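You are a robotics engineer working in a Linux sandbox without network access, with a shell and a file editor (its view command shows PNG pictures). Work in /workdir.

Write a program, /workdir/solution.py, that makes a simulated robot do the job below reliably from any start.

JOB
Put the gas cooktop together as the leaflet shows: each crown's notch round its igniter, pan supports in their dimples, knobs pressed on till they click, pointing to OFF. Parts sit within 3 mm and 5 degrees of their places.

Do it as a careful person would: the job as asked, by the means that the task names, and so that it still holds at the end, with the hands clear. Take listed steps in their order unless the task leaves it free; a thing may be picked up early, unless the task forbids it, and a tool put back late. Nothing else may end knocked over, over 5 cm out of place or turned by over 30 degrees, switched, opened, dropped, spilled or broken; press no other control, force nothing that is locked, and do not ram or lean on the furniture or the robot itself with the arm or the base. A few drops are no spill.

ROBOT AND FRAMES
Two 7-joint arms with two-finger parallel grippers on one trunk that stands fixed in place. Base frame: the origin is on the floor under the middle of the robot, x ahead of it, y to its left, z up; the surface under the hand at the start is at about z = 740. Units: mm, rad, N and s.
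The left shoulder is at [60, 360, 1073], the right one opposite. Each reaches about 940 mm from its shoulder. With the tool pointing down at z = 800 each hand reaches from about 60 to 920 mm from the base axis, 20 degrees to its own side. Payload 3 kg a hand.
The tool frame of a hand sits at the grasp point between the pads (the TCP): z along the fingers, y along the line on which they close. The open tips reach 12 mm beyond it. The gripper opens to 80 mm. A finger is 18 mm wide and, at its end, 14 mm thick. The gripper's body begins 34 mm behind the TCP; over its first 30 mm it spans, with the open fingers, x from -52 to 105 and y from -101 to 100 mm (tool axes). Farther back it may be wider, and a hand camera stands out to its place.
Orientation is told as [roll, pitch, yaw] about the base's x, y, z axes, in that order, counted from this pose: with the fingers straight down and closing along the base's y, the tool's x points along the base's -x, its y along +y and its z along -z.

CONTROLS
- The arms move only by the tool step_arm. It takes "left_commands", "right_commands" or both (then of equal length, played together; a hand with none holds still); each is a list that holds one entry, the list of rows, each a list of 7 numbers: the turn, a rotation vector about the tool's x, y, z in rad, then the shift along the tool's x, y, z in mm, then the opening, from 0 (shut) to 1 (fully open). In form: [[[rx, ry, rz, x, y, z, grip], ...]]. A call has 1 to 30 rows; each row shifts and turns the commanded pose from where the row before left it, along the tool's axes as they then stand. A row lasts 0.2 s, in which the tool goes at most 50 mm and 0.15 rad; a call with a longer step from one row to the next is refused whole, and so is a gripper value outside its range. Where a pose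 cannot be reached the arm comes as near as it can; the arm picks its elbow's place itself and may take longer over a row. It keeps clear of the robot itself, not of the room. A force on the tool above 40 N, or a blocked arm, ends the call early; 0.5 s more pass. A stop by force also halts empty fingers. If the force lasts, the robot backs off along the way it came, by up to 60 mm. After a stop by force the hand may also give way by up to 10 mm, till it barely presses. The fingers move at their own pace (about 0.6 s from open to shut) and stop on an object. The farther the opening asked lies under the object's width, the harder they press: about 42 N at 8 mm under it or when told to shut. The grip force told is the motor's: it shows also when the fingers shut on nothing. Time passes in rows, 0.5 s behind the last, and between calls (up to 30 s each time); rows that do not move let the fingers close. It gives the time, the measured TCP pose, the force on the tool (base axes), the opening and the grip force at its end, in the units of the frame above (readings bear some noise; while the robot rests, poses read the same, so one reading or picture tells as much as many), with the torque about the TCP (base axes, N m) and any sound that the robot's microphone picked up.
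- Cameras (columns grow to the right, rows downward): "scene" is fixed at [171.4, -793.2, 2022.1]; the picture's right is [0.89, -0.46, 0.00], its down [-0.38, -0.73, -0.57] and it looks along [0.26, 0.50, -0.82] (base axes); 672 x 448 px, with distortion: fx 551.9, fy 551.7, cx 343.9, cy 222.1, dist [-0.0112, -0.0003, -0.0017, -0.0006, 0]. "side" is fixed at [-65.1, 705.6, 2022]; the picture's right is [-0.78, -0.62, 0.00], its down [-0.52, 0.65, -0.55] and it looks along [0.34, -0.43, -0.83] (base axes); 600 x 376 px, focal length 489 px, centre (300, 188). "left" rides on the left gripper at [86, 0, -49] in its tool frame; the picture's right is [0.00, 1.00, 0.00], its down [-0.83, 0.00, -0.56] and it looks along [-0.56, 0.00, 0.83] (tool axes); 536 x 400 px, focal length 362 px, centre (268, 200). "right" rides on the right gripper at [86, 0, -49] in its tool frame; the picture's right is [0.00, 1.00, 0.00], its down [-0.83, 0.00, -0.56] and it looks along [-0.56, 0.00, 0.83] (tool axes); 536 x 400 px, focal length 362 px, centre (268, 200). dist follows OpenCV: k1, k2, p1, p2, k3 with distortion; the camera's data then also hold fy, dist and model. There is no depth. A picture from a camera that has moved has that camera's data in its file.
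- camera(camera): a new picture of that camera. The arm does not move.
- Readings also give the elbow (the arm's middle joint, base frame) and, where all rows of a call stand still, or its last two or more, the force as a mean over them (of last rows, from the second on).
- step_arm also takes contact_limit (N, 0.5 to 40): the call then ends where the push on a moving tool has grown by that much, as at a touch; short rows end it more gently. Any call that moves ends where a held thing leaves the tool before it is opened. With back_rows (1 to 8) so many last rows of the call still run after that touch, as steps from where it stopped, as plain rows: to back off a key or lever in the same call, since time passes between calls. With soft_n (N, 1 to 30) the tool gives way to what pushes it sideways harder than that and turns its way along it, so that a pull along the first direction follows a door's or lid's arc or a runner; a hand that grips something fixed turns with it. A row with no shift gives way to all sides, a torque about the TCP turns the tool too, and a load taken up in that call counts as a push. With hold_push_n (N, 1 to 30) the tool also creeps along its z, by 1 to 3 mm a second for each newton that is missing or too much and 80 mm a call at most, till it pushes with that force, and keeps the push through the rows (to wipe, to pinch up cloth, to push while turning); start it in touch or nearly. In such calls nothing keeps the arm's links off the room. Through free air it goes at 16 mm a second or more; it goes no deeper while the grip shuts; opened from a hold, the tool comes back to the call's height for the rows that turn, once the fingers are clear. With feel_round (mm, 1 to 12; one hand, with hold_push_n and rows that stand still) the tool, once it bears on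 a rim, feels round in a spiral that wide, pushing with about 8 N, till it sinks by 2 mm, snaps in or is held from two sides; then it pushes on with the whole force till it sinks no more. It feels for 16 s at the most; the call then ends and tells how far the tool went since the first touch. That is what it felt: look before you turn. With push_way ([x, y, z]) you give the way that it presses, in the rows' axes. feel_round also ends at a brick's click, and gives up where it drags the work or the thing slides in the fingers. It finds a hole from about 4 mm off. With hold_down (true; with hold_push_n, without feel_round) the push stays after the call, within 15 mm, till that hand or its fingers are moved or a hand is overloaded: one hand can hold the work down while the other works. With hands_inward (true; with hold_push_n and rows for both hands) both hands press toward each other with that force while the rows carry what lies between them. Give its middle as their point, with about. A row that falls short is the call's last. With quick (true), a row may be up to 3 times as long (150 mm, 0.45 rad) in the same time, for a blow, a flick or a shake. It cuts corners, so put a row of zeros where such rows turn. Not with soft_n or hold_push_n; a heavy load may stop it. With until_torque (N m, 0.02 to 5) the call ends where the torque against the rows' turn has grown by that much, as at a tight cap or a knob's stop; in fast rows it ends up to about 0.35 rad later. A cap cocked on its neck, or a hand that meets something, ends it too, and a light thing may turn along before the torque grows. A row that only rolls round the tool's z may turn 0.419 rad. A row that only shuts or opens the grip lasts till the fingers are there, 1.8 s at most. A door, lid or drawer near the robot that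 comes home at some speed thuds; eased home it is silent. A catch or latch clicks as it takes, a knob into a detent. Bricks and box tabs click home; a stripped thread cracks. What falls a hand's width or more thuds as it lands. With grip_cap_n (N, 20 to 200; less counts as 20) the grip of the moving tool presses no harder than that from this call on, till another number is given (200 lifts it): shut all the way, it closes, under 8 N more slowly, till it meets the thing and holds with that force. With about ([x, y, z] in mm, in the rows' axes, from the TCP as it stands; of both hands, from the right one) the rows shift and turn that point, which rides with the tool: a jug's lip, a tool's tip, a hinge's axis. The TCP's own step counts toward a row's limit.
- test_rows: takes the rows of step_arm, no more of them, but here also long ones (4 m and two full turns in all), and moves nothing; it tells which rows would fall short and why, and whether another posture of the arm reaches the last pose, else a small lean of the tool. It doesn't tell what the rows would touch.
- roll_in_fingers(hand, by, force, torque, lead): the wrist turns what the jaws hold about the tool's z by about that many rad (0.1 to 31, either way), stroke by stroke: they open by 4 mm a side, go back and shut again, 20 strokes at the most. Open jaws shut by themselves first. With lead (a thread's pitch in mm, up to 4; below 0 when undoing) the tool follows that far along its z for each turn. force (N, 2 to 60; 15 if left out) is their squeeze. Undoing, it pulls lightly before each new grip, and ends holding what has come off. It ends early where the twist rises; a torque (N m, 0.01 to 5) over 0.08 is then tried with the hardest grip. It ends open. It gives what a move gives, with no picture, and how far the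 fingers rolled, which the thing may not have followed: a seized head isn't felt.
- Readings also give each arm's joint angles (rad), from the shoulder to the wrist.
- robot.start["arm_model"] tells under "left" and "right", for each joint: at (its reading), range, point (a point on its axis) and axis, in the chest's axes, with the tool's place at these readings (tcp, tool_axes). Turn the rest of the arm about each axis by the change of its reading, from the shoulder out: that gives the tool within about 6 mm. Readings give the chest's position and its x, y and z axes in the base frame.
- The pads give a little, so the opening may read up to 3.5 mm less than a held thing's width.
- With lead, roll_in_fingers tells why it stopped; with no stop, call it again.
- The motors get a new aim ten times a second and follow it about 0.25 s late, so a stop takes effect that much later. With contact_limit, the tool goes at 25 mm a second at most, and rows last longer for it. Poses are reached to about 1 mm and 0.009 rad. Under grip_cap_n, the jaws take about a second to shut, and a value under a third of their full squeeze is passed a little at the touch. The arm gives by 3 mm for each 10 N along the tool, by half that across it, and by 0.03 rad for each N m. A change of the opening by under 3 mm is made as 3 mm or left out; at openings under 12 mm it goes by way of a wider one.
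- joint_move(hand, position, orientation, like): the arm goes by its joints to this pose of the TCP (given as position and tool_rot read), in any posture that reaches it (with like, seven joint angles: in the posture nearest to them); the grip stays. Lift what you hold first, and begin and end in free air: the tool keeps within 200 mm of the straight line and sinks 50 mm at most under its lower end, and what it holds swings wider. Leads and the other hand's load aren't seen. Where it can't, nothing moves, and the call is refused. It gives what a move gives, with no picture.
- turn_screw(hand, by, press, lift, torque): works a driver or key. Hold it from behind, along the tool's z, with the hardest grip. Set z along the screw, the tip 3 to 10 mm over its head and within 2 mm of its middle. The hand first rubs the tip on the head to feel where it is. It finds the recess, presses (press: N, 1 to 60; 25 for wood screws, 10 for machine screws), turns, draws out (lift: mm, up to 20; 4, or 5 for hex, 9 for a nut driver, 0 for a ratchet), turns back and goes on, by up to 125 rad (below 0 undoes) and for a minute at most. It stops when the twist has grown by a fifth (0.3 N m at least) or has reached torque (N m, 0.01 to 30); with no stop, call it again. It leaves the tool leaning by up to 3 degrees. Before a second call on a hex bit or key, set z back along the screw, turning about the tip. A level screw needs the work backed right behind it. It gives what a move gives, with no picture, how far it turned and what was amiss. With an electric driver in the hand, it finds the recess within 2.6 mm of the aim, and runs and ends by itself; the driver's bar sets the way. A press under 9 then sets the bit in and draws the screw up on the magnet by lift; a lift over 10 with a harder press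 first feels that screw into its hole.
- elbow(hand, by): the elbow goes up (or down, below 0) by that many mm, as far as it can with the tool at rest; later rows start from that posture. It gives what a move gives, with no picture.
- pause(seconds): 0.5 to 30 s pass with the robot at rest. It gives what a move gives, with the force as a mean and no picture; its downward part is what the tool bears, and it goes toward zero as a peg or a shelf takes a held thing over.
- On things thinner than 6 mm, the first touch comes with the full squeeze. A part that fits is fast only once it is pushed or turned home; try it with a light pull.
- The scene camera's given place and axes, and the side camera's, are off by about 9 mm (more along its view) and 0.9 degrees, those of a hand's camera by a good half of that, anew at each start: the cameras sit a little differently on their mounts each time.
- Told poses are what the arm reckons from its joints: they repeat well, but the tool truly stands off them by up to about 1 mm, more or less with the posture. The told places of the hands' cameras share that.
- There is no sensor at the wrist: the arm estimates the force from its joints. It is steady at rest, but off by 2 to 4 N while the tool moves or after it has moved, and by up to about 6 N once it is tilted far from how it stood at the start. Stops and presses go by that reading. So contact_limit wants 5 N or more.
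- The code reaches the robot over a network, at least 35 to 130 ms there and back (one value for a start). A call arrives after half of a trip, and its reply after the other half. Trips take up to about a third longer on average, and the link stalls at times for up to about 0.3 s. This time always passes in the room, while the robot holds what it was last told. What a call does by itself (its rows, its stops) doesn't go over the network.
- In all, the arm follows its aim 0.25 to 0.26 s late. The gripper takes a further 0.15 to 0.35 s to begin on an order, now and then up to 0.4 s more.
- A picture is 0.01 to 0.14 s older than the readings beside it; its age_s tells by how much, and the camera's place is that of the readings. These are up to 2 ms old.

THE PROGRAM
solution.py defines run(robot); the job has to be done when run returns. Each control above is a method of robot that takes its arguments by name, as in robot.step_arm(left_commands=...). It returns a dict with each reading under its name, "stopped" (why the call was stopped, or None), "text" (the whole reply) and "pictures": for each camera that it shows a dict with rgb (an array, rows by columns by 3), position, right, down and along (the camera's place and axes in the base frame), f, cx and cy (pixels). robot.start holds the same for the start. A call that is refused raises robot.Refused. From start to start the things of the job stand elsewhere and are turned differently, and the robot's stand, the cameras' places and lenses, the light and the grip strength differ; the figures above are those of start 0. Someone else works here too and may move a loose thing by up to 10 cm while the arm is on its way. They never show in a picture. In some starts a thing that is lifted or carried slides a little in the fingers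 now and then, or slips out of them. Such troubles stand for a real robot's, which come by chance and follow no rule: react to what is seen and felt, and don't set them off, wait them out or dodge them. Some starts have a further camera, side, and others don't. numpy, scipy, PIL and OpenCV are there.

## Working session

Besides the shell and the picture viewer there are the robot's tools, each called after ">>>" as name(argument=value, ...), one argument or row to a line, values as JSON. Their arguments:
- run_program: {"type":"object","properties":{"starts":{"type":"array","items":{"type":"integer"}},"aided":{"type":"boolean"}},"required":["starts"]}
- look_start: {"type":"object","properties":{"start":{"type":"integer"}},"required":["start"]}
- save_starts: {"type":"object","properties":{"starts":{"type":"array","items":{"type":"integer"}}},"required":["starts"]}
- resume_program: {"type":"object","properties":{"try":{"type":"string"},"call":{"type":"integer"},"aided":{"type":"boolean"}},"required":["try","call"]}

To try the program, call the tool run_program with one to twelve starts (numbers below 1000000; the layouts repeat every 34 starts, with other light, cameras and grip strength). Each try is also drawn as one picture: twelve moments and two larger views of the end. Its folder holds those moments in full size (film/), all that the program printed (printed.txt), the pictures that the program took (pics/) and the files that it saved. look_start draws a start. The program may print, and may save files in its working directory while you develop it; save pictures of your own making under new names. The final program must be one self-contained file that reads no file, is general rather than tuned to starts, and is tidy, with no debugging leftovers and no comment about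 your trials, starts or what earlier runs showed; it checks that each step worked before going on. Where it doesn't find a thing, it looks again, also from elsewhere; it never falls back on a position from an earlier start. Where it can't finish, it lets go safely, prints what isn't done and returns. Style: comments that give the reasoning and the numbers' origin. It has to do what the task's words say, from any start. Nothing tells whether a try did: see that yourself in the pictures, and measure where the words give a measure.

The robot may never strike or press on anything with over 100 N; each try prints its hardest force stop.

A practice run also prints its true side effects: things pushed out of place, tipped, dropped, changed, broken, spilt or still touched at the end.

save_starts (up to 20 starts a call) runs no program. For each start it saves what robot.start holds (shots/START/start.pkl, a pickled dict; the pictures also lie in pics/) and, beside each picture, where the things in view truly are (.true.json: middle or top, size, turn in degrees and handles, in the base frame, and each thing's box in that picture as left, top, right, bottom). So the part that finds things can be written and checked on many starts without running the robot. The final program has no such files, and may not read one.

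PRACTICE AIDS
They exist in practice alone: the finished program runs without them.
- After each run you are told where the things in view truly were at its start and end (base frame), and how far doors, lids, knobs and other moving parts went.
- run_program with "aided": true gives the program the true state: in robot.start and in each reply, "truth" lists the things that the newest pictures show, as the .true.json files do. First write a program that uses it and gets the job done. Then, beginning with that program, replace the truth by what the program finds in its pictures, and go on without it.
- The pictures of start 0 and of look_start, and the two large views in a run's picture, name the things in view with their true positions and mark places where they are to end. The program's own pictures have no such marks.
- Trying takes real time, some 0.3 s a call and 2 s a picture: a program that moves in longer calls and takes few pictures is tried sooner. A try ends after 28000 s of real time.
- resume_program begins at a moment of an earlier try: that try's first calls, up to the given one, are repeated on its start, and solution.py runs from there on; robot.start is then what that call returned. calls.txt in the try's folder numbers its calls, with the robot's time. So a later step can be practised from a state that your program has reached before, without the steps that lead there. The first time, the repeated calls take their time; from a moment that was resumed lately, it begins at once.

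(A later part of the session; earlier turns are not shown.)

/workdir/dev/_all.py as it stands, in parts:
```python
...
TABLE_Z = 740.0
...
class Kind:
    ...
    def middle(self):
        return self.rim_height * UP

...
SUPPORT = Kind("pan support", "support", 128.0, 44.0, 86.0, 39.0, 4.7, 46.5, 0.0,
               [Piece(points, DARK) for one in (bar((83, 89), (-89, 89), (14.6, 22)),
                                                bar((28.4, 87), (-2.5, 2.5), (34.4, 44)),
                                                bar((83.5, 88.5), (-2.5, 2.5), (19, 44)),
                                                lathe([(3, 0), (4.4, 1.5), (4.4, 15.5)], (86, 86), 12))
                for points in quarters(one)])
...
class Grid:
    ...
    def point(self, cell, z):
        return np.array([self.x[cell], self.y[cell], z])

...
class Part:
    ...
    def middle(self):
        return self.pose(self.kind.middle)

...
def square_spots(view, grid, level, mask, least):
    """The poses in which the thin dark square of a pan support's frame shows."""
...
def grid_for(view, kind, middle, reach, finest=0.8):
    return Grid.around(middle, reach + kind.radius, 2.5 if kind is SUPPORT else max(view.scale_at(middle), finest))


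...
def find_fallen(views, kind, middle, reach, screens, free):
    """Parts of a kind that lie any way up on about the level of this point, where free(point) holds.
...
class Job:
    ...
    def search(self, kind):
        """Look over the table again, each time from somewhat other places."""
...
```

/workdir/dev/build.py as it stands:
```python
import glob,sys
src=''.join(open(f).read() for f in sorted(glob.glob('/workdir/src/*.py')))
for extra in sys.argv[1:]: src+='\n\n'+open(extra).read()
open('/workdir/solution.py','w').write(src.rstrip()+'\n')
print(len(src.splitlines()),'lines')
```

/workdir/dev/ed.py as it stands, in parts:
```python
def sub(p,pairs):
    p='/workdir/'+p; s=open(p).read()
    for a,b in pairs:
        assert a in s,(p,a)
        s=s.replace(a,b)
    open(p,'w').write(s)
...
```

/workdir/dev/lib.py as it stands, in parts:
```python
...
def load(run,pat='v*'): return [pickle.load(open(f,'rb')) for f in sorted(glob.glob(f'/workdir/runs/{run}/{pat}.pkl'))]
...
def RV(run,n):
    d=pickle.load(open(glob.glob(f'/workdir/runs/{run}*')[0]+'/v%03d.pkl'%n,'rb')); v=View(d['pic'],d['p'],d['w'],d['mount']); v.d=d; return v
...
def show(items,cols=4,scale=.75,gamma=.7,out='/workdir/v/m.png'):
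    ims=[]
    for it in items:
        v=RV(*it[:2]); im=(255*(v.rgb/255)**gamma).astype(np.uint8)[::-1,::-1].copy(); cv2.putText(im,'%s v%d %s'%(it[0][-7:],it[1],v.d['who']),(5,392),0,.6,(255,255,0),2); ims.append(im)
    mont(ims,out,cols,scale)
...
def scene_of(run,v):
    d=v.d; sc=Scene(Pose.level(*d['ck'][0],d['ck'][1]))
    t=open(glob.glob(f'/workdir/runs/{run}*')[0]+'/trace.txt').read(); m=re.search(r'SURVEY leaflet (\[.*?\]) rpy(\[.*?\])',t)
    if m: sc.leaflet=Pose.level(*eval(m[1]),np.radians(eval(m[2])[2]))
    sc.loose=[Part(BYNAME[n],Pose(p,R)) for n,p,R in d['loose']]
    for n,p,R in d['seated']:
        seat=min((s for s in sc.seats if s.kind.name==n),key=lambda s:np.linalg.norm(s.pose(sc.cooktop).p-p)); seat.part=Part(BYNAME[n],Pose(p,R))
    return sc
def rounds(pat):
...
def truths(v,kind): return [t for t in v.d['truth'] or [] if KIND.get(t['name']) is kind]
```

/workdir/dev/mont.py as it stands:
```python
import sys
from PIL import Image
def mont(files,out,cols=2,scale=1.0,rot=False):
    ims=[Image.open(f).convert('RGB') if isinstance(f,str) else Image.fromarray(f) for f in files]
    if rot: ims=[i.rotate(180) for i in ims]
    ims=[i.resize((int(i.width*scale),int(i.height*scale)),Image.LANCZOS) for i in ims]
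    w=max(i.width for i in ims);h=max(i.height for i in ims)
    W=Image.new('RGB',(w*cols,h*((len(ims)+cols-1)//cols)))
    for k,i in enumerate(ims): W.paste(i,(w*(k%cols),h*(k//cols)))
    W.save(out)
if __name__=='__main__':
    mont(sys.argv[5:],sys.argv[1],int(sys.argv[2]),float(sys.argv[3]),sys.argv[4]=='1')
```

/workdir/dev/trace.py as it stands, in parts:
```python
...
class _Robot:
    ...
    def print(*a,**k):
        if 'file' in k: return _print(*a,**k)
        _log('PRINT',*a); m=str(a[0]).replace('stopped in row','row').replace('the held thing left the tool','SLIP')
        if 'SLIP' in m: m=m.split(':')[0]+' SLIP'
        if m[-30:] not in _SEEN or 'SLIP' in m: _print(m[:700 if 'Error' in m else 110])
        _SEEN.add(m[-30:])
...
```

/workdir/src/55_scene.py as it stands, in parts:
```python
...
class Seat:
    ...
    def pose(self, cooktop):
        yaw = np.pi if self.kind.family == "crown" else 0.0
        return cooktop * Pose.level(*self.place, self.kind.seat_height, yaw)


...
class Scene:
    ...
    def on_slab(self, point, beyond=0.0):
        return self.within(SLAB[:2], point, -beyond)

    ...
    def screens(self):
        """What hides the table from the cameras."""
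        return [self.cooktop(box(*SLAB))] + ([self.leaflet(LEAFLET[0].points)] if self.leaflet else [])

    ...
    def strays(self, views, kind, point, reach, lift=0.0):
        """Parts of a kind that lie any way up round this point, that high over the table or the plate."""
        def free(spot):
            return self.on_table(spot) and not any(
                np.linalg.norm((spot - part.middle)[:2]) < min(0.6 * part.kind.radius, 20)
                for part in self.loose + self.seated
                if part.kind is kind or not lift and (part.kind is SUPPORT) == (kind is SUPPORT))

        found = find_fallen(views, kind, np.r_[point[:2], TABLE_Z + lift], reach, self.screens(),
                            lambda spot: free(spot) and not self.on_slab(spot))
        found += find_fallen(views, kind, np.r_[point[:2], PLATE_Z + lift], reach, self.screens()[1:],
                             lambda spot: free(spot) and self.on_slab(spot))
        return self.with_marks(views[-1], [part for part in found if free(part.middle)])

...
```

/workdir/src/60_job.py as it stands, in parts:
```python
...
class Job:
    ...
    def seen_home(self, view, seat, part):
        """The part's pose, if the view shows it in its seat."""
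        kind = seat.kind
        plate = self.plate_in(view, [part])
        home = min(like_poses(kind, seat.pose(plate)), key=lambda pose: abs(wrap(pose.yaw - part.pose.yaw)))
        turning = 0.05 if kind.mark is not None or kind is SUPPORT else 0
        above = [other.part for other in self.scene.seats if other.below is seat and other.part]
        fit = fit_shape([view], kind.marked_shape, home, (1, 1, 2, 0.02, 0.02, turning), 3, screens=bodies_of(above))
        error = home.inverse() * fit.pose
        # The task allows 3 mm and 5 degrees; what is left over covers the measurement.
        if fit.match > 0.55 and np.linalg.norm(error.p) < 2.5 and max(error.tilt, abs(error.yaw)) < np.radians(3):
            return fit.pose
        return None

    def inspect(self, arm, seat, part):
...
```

```bash
cd /workdir && cat > dev/t_sup.py <<'E'
import sys; sys.path.insert(0,'/workdir/dev')
from lib import *
from multiprocessing import Pool
np.set_printoptions(precision=0,suppress=True,linewidth=200)
def cases():
    out=[]; seen=set()
    for pat in ('021','027','029','030','031'):
        for run,name,p,looks in rounds(pat):
            if name!='pan support': continue
            v=RV(run,looks[-1])
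            for t in truths(v,SUPPORT):
                key=(run,tuple(np.round(np.array(t['centre'])/6)))
                if t['tilt']>4 and np.hypot(*(np.array(t['centre'][:2])-p[:2]))<150 and key not in seen: seen.add(key); out.append((run,p,looks,t))
    return out
def one(c):
    run,p,looks,t=c; vs=[RV(run,n) for n in looks]; sc=scene_of(run,vs[-1]); t0=time.time()
    sc.loose=[q for q in sc.loose if q.kind is not SUPPORT or np.hypot(*(q.middle[:2]-t['centre'][:2]))>60]
    res=[]
    for lift in LIFTS:
        f=[q for q in sc.strays(vs,SUPPORT,p,220,lift) if np.hypot(*(q.middle[:2]-t['centre'][:2]))<90]
        res+=['L%d m%.2f e%s t%.0f'%(lift,q.match,q.pose((0,0,22))-t['centre'],np.degrees(q.pose.tilt)) for q in f]
    return '%s v%d %s t%d: %s %.0fs'%(run[2:],looks[-1],np.array(t['centre']),t['tilt'],' | '.join(res),time.time()-t0)
LIFTS=(0.,14.,30.)
if __name__=='__main__':
    try: C=pickle.load(open('/tmp/supcases.pkl','rb'))
    except Exception: C=cases(); pickle.dump(C,open('/tmp/supcases.pkl','wb'))
    with Pool(2) as P:
        for r in P.imap(one,C): print(r,flush=True)
E
python dev/t_sup.py; grep -h -B1 "SEATED pan" runs/02[3-9]*/trace.txt runs/03*/trace.txt | grep seen_home | python -c "
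import sys,re,numpy as np
a=np.array([[*eval(m[1]),*eval(m[2])] for l in sys.stdin for m in [re.search(r' d (\[.*?\]) rpy(\[.*?\])',l)]])
print(len(a),np.sort(np.hypot(a[:,3],a[:,4]))[-8:].round(2),np.sort(abs(a[:,2]))[-8:],np.sort(np.hypot(a[:,0],a[:,1]))[-8:].round(1))"
```

```text
1_start54 v91 [331. 689. 786.] t11: L0 m0.67 e[ 0.  1. -1.] t11 | L14 m0.67 e[ 0.  1. -1.] t11 | L30 m0.67 e[ 0.  1. -1.] t11 26s
1_start54 v95 [376. 192. 822.] t6: L0 m0.82 e[ 1.  0. -1.] t6 | L14 m0.82 e[ 1.  0. -1.] t6 28s
1_start55 v47 [456. -49. 822.] t6: L0 m0.52 e[-0. -0. -0.] t6 | L14 m0.52 e[-0. -0. -0.] t6 | L30 m0.52 e[-0. -0. -0.] t6 | L30 m0.52 e[-0. -0. -0.] t6 19s
1_start55 v51 [405. 115. 829.] t8:  16s
1_start55 v51 [454. -54. 822.] t6: L0 m0.48 e[ 1. -0. -0.] t6 | L14 m0.48 e[ 1. -0. -0.] t6 | L14 m0.49 e[ 1. -0. -0.] t6 | L30 m0.44 e[1. 1. 1.] t7 23s
1_start58 v61 [550. 337. 787.] t12: L0 m0.56 e[-0.  0. -1.] t13 | L14 m0.56 e[-0.  0. -1.] t13 | L30 m0.55 e[-0.  0. -0.] t13 26s
9_start134 v55 [471. 494. 786.] t12: L0 m0.72 e[ 0.  1. -2.] t11 | L14 m0.72 e[ 0.  1. -2.] t11 29s
0_start136 v67 [425. 339. 787.] t12: L0 m0.64 e[ 0. -0. -2.] t12 | L0 m0.65 e[ 0. -0. -2.] t12 | L14 m0.65 e[ 0. -0. -2.] t12 | L30 m0.65 e[ 0. -0. -2.] t12 | L30 m0.65 e[ 0. -0. -2.] t12 30s
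0_start137 v50 [521. 359. 786.] t16: L0 m0.63 e[ 0.  0. -1.] t16 | L14 m0.63 e[ 0.  0. -1.] t16 | L30 m0.63 e[ 0.  0. -1.] t16 27s
0_start137 v54 [ 397. -358.  755.] t5: L0 m0.74 e[ 1. -0.  1.] t5 | L0 m0.73 e[ 1. -0.  1.] t5 | L14 m0.73 e[ 1. -0.  1.] t5 | L14 m0.73 e[ 1. -0.  1.] t5 27s
0_start138 v57 [365. 603. 790.] t19: L14 m0.64 e[ 0.  0. -1.] t18 | L30 m0.64 e[ 0.  0. -1.] t18 32s
0_start139 v68 [556. 198. 791.] t20: L30 m0.52 e[-0.  1. -1.] t20 26s
0_start141 v58 [461. 299. 794.] t18: L0 m0.40 e[-1. -0. -2.] t18 | L14 m0.40 e[-1. -0. -2.] t18 | L30 m0.40 e[-1. -0. -2.] t18 23s
0_start141 v62 [546. 366. 787.] t17: L0 m0.49 e[ 0.  0. -1.] t16 | L30 m0.51 e[ 0. -0. -0.] t16 34s
0_start143 v59 [ 459. -257.  792.] t20: L0 m0.62 e[ 1.  1. -2.] t19 | L14 m0.62 e[ 1.  1. -2.] t20 | L30 m0.63 e[ 1.  1. -1.] t20 29s
0_start143 v66 [ 536. -255.  793.] t19: L0 m0.61 e[ 0.  1. -2.] t19 | L14 m0.62 e[ 0.  1. -2.] t19 | L30 m0.60 e[ 0.  1. -2.] t19 30s
1_start137 v42 [515. 358. 786.] t16: L0 m0.65 e[-1. -0. -1.] t16 | L14 m0.65 e[-1. -0. -1.] t16 | L14 m0.65 e[-1. -0. -1.] t16 | L30 m0.65 e[-1. -0. -1.] t16 | L30 m0.65 e[-1. -0. -1.] t16 28s
1_start137 v46 [446. 317. 787.] t17: L0 m0.67 e[-0.  0. -1.] t17 | L0 m0.67 e[-0.  0. -1.] t17 | L14 m0.67 e[-0.  0. -1.] t17 | L30 m0.67 e[-0.  0. -1.] t17 27s
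1_start137 v50 [472. 259. 795.] t18:  24s
1_start137 v68 [470. 257. 799.] t9: L0 m0.55 e[-0.  0. -0.] t9 | L14 m0.61 e[-0.  1. -1.] t9 30s
1_start137 v74 [450. 250. 791.] t18:  25s
1_start137 v158 [425. 260. 782.] t18:  22s
1_start137 v418 [399. 263. 780.] t18:  18s
1_start141 v38 [465. 397. 786.] t16: L0 m0.48 e[ 0. -1. -2.] t15 | L14 m0.48 e[ 0. -1. -2.] t15 | L30 m0.48 e[ 0. -1. -1.] t15 28s
1_start141 v42 [496. 275. 800.] t21:  24s
1_start141 v55 [ 350. -273.  778.] t19: L0 m0.69 e[ 0.  0. -0.] t19 | L14 m0.69 e[ 0.  0. -0.] t19 | L14 m0.64 e[ 0.  0. -0.] t19 18s
1_start141 v86 [505. 319. 787.] t17: L0 m0.50 e[ 0.  0. -3.] t16 | L14 m0.51 e[ 0.  0. -3.] t16 | L30 m0.51 e[ 0.  0. -3.] t16 31s
1_start144 v38 [471. 297. 792.] t19: L30 m0.60 e[ 0. -0. -1.] t19 32s
1_start144 v42 [426. 311. 788.] t17: L0 m0.42 e[ 1. -3. -6.] t13 | L14 m0.42 e[ 0. -3. -4.] t14 | L30 m0.69 e[ 0. -0. -1.] t17 31s
1_start144 v52 [ 467. -127.  820.] t7: L0 m0.55 e[ 1. -0. -1.] t8 | L14 m0.55 e[ 1. -0. -1.] t8 21s
1_start144 v56 [ 468. -123.  820.] t7: L0 m0.58 e[ 1. -0. -0.] t8 | L14 m0.56 e[ 1. -0. -1.] t8 23s
1_start145 v41 [386. 161. 788.] t18: L0 m0.62 e[-0. -0. -1.] t18 | L14 m0.62 e[-0. -0. -1.] t18 26s
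1_start145 v47 [466. 105. 817.] t12: L0 m0.75 e[ 0.  0. -0.] t12 | L0 m0.75 e[ 0.  0. -0.] t12 | L14 m0.75 e[ 0.  0. -0.] t12 27s
1_start147 v48 [484. 305. 789.] t19: L0 m0.43 e[-1. -0. -0.] t18 | L30 m0.43 e[-1. -0. -0.] t18 37s
1_start147 v52 [411. 286. 787.] t16: L0 m0.43 e[-0. -0. -1.] t16 25s
132 [0.22 0.22 0.22 0.22 0.22 0.22 0.3  2.55] [0.5 0.5 0.5 0.6 0.6 0.7 0.7 1.4] [1.4 1.4 1.4 1.4 1.4 1.4 1.4 1.7]
```

```bash
cd /workdir && cat > /tmp/t2.py <<'E'
import sys; sys.path.insert(0,'/workdir/dev')
from t_sup import *
C=pickle.load(open('/tmp/supcases.pkl','rb'))
miss=[c for c in C if (c[0][-3:],c[2][-1]) in (('t55',51),('137',50),('137',74),('137',158),('137',418),('141',42))]
ims=[]
for run,p,looks,t in miss:
    if t['tilt']<7: continue
    vs=[RV(run,n) for n in looks]; out=[]
    for v in vs:
        for level in (740,770,790):
            g=grid_for(v,SUPPORT,np.r_[p[:2],level],220)
            out.append([ (q.p[:2]-t['centre'][:2]).round().astype(int).tolist() for q in square_spots(v,g,level,v.open,0.1) if np.hypot(*(q.p[:2]-t['centre'][:2]))<100])
    print(run,t['centre'],out)
    ims.append((run,looks[-1]))
show(ims,cols=3,scale=.75)
E
python /tmp/t2.py
```

```text
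021_start55 [405.0, 115.0, 829.0] [[[34, 10]], [[20, 4]], [[4, -3]], [[12, -10]], [[7, -6]], [[4, -3]]]
030_start137 [521.0, 359.0, 786.0] [[[-1, -4]], [[2, 1], [-84, 16]], [[-88, 18]], [[4, 4], [-88, 6]], [[-1, -6], [-86, -4]], [[-6, 4]]]
031_start137 [472.0, 259.0, 795.0] [[[25, -22]], [[10, -10]], [[0, -2]], [[12, -42]], [[0, -8]], [[-2, -5]]]
031_start137 [450.0, 250.0, 791.0] [[[4, -4]], [[6, -6]], [[4, -4]], [[-4, -9]], [[6, -6]], [[8, -2]]]
031_start137 [425.0, 260.0, 782.0] [[[4, -2]], [[2, -5]], [[-1, -10]], [[9, 0]], [[6, -2]], []]
031_start137 [399.0, 263.0, 780.0] [[[4, -5]], [[2, -8]], [], [], [[74, -60]], [[72, -58]]]
031_start141 [496.0, 275.0, 800.0] [[[10, 4]], [[8, -8]], [[2, -6]], [[-8, -8]], [[0, -10]], [[2, -8]]]
```

View /workdir/v/m.png

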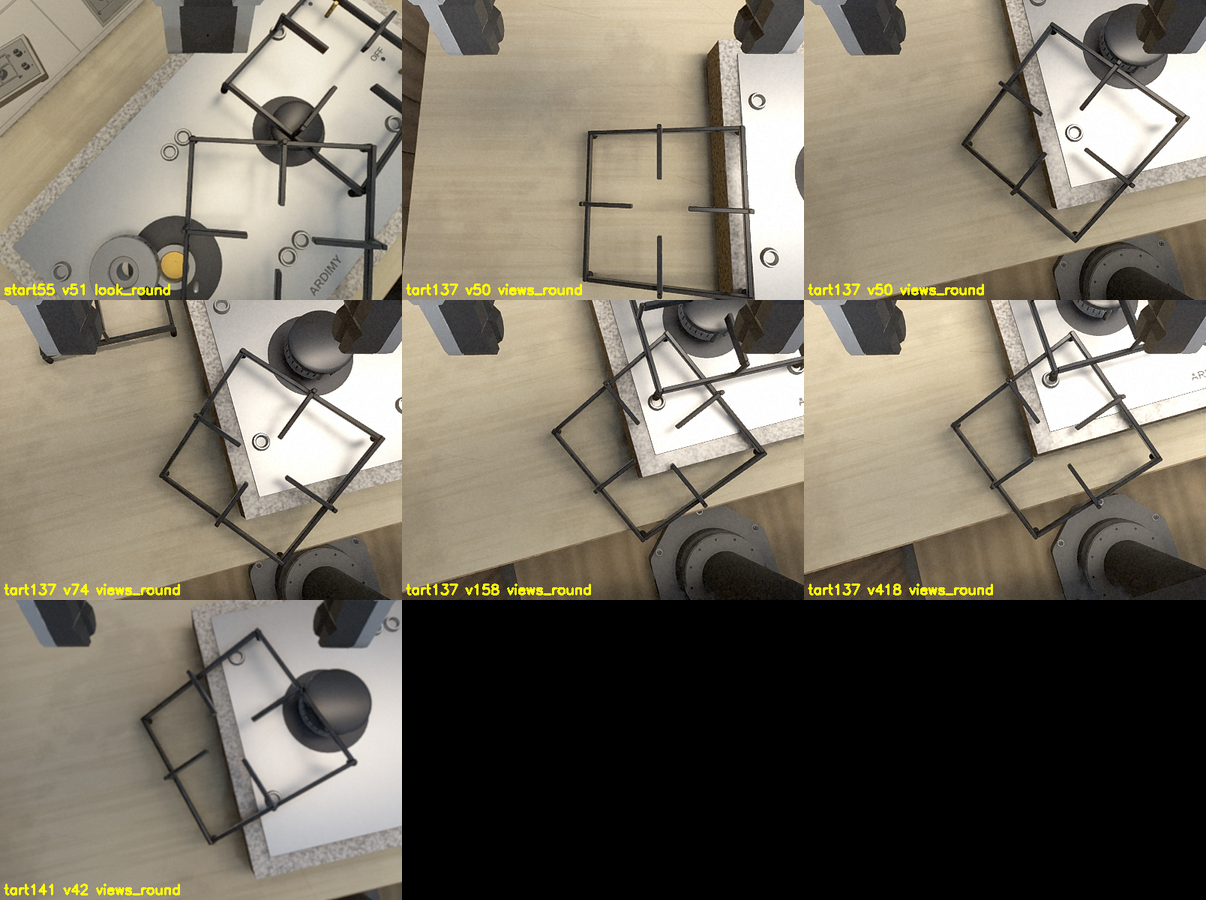

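```bash
cd /workdir && python - <<'E'
import sys; sys.path.insert(0,'/workdir/dev')
from ed import *
sub('src/55_scene.py',[('''        found = find_fallen(views, kind, np.r_[point[:2], TABLE_Z + lift], reach, self.screens(),
                            lambda spot: free(spot) and not self.on_slab(spot))
''','''        # A support may reach from the table far over the slab, which then doesn't hide it.
        wide = kind is SUPPORT
        found = find_fallen(views, kind, np.r_[point[:2], TABLE_Z + lift], reach, self.screens()[wide:],
                            lambda spot: free(spot) and (wide or not self.on_slab(spot)))
''')])
sub('src/60_job.py',[('''        # The task allows 3 mm and 5 degrees; what is left over covers the measurement.
        if fit.match > 0.55 and np.linalg.norm(error.p) < 2.5 and max(error.tilt, abs(error.yaw)) < np.radians(3):
''','''        # The task allows 3 mm and 5 degrees; what is left over covers the measurement.
        # A wide part stands on something as soon as its rim is 2 mm high.
        if (fit.match > 0.55 and np.linalg.norm(error.p) < 2.5 and error.tilt * kind.radius < 2
                and max(error.tilt, abs(error.yaw)) < np.radians(3)):
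''')])
E
python dev/t_sup.py | cut -c1-150
```

```text
Still running in the background as job /tmp/bash_jobs.1000/7510e1e17722 (pid 10637).
```

```bash
cd /workdir; J=/tmp/bash_jobs.1000/7510e1e17722; for i in $(seq 100); do [ -f $J/rc ] && break; sleep 5; done; cat $J/rc; cat $J/stdout | sed 's/ | .*//' ; cat $J/stderr
```

```text
0
1_start54 v91 [331. 689. 786.] t11: L0 m0.64 e[ 0.  1. -1.] t11
1_start54 v95 [376. 192. 822.] t6: L0 m0.82 e[ 1.  0. -1.] t6
1_start55 v47 [456. -49. 822.] t6: L0 m0.52 e[-0. -0. -0.] t6
1_start55 v51 [405. 115. 829.] t8:  41s
1_start55 v51 [454. -54. 822.] t6: L0 m0.48 e[ 1. -0. -0.] t6
1_start58 v61 [550. 337. 787.] t12: L0 m0.53 e[-0.  0. -1.] t12
9_start134 v55 [471. 494. 786.] t12: L0 m0.75 e[ 0.  1. -1.] t11
0_start136 v67 [425. 339. 787.] t12: L0 m0.67 e[ 0. -0. -2.] t12
0_start137 v50 [521. 359. 786.] t16: L0 m0.74 e[ 0.  0. -1.] t16
0_start137 v54 [ 397. -358.  755.] t5: L0 m0.74 e[ 1. -0.  1.] t5
0_start138 v57 [365. 603. 790.] t19: L14 m0.44 e[0. 2. 1.] t15
0_start139 v68 [556. 198. 791.] t20: L30 m0.53 e[ 0.  1. -2.] t20 38s
0_start141 v58 [461. 299. 794.] t18: L0 m0.45 e[-1. -1.  1.] t18
0_start141 v62 [546. 366. 787.] t17:  42s
0_start143 v59 [ 459. -257.  792.] t20: L0 m0.69 e[ 1.  1. -2.] t20
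0_start143 v66 [ 536. -255.  793.] t19: L0 m0.67 e[ 1.  1. -2.] t20
1_start137 v42 [515. 358. 786.] t16: L0 m0.75 e[-0. -0. -1.] t16
1_start137 v46 [446. 317. 787.] t17: L0 m0.75 e[-0.  0. -1.] t17
1_start137 v50 [472. 259. 795.] t18: L30 m0.40 e[-1. -2. -4.] t14 31s
1_start137 v68 [470. 257. 799.] t9: L0 m0.62 e[-0.  1. -1.] t9
1_start137 v74 [450. 250. 791.] t18: L0 m0.72 e[-0.  0. -1.] t18
1_start137 v158 [425. 260. 782.] t18: L0 m0.77 e[ 0.  0. -1.] t18
1_start137 v418 [399. 263. 780.] t18: L0 m0.77 e[ 0.  0. -1.] t18
1_start141 v38 [465. 397. 786.] t16: L0 m0.50 e[ 0. -1. -2.] t15
1_start141 v42 [496. 275. 800.] t21: L0 m0.47 e[-0. -0. -2.] t20
1_start141 v55 [ 350. -273.  778.] t19: L0 m0.73 e[ 0.  0. -0.] t19
1_start141 v86 [505. 319. 787.] t17: L0 m0.53 e[ 0.  0. -2.] t17
1_start144 v38 [471. 297. 792.] t19: L0 m0.53 e[ 0. -1. -3.] t18
1_start144 v42 [426. 311. 788.] t17: L0 m0.79 e[ 0. -0. -1.] t17
1_start144 v52 [ 467. -127.  820.] t7: L0 m0.55 e[ 1. -0. -1.] t8
1_start144 v56 [ 468. -123.  820.] t7: L0 m0.41 e[-0.  0. -5.] t9
1_start145 v41 [386. 161. 788.] t18: L0 m0.82 e[-0. -0. -1.] t18
1_start145 v47 [466. 105. 817.] t12: L0 m0.75 e[ 0.  0. -0.] t12
1_start147 v48 [484. 305. 789.] t19: L0 m0.49 e[-1. -0. -1.] t18
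1_start147 v52 [411. 286. 787.] t16: L0 m0.53 e[-0.  0. -1.] t17
```

```bash
cd /workdir && wc -l src/*.py && python dev/build.py dev/trace.py && wc -l solution.py
```

```text
   77 src/00_head.py
  151 src/10_shapes.py
  280 src/20_view.py
  220 src/30_find.py
  203 src/40_arm.py
  122 src/50_room.py
  347 src/55_scene.py
  549 src/60_job.py
 1949 total
2020 lines
2020 solution.py
```

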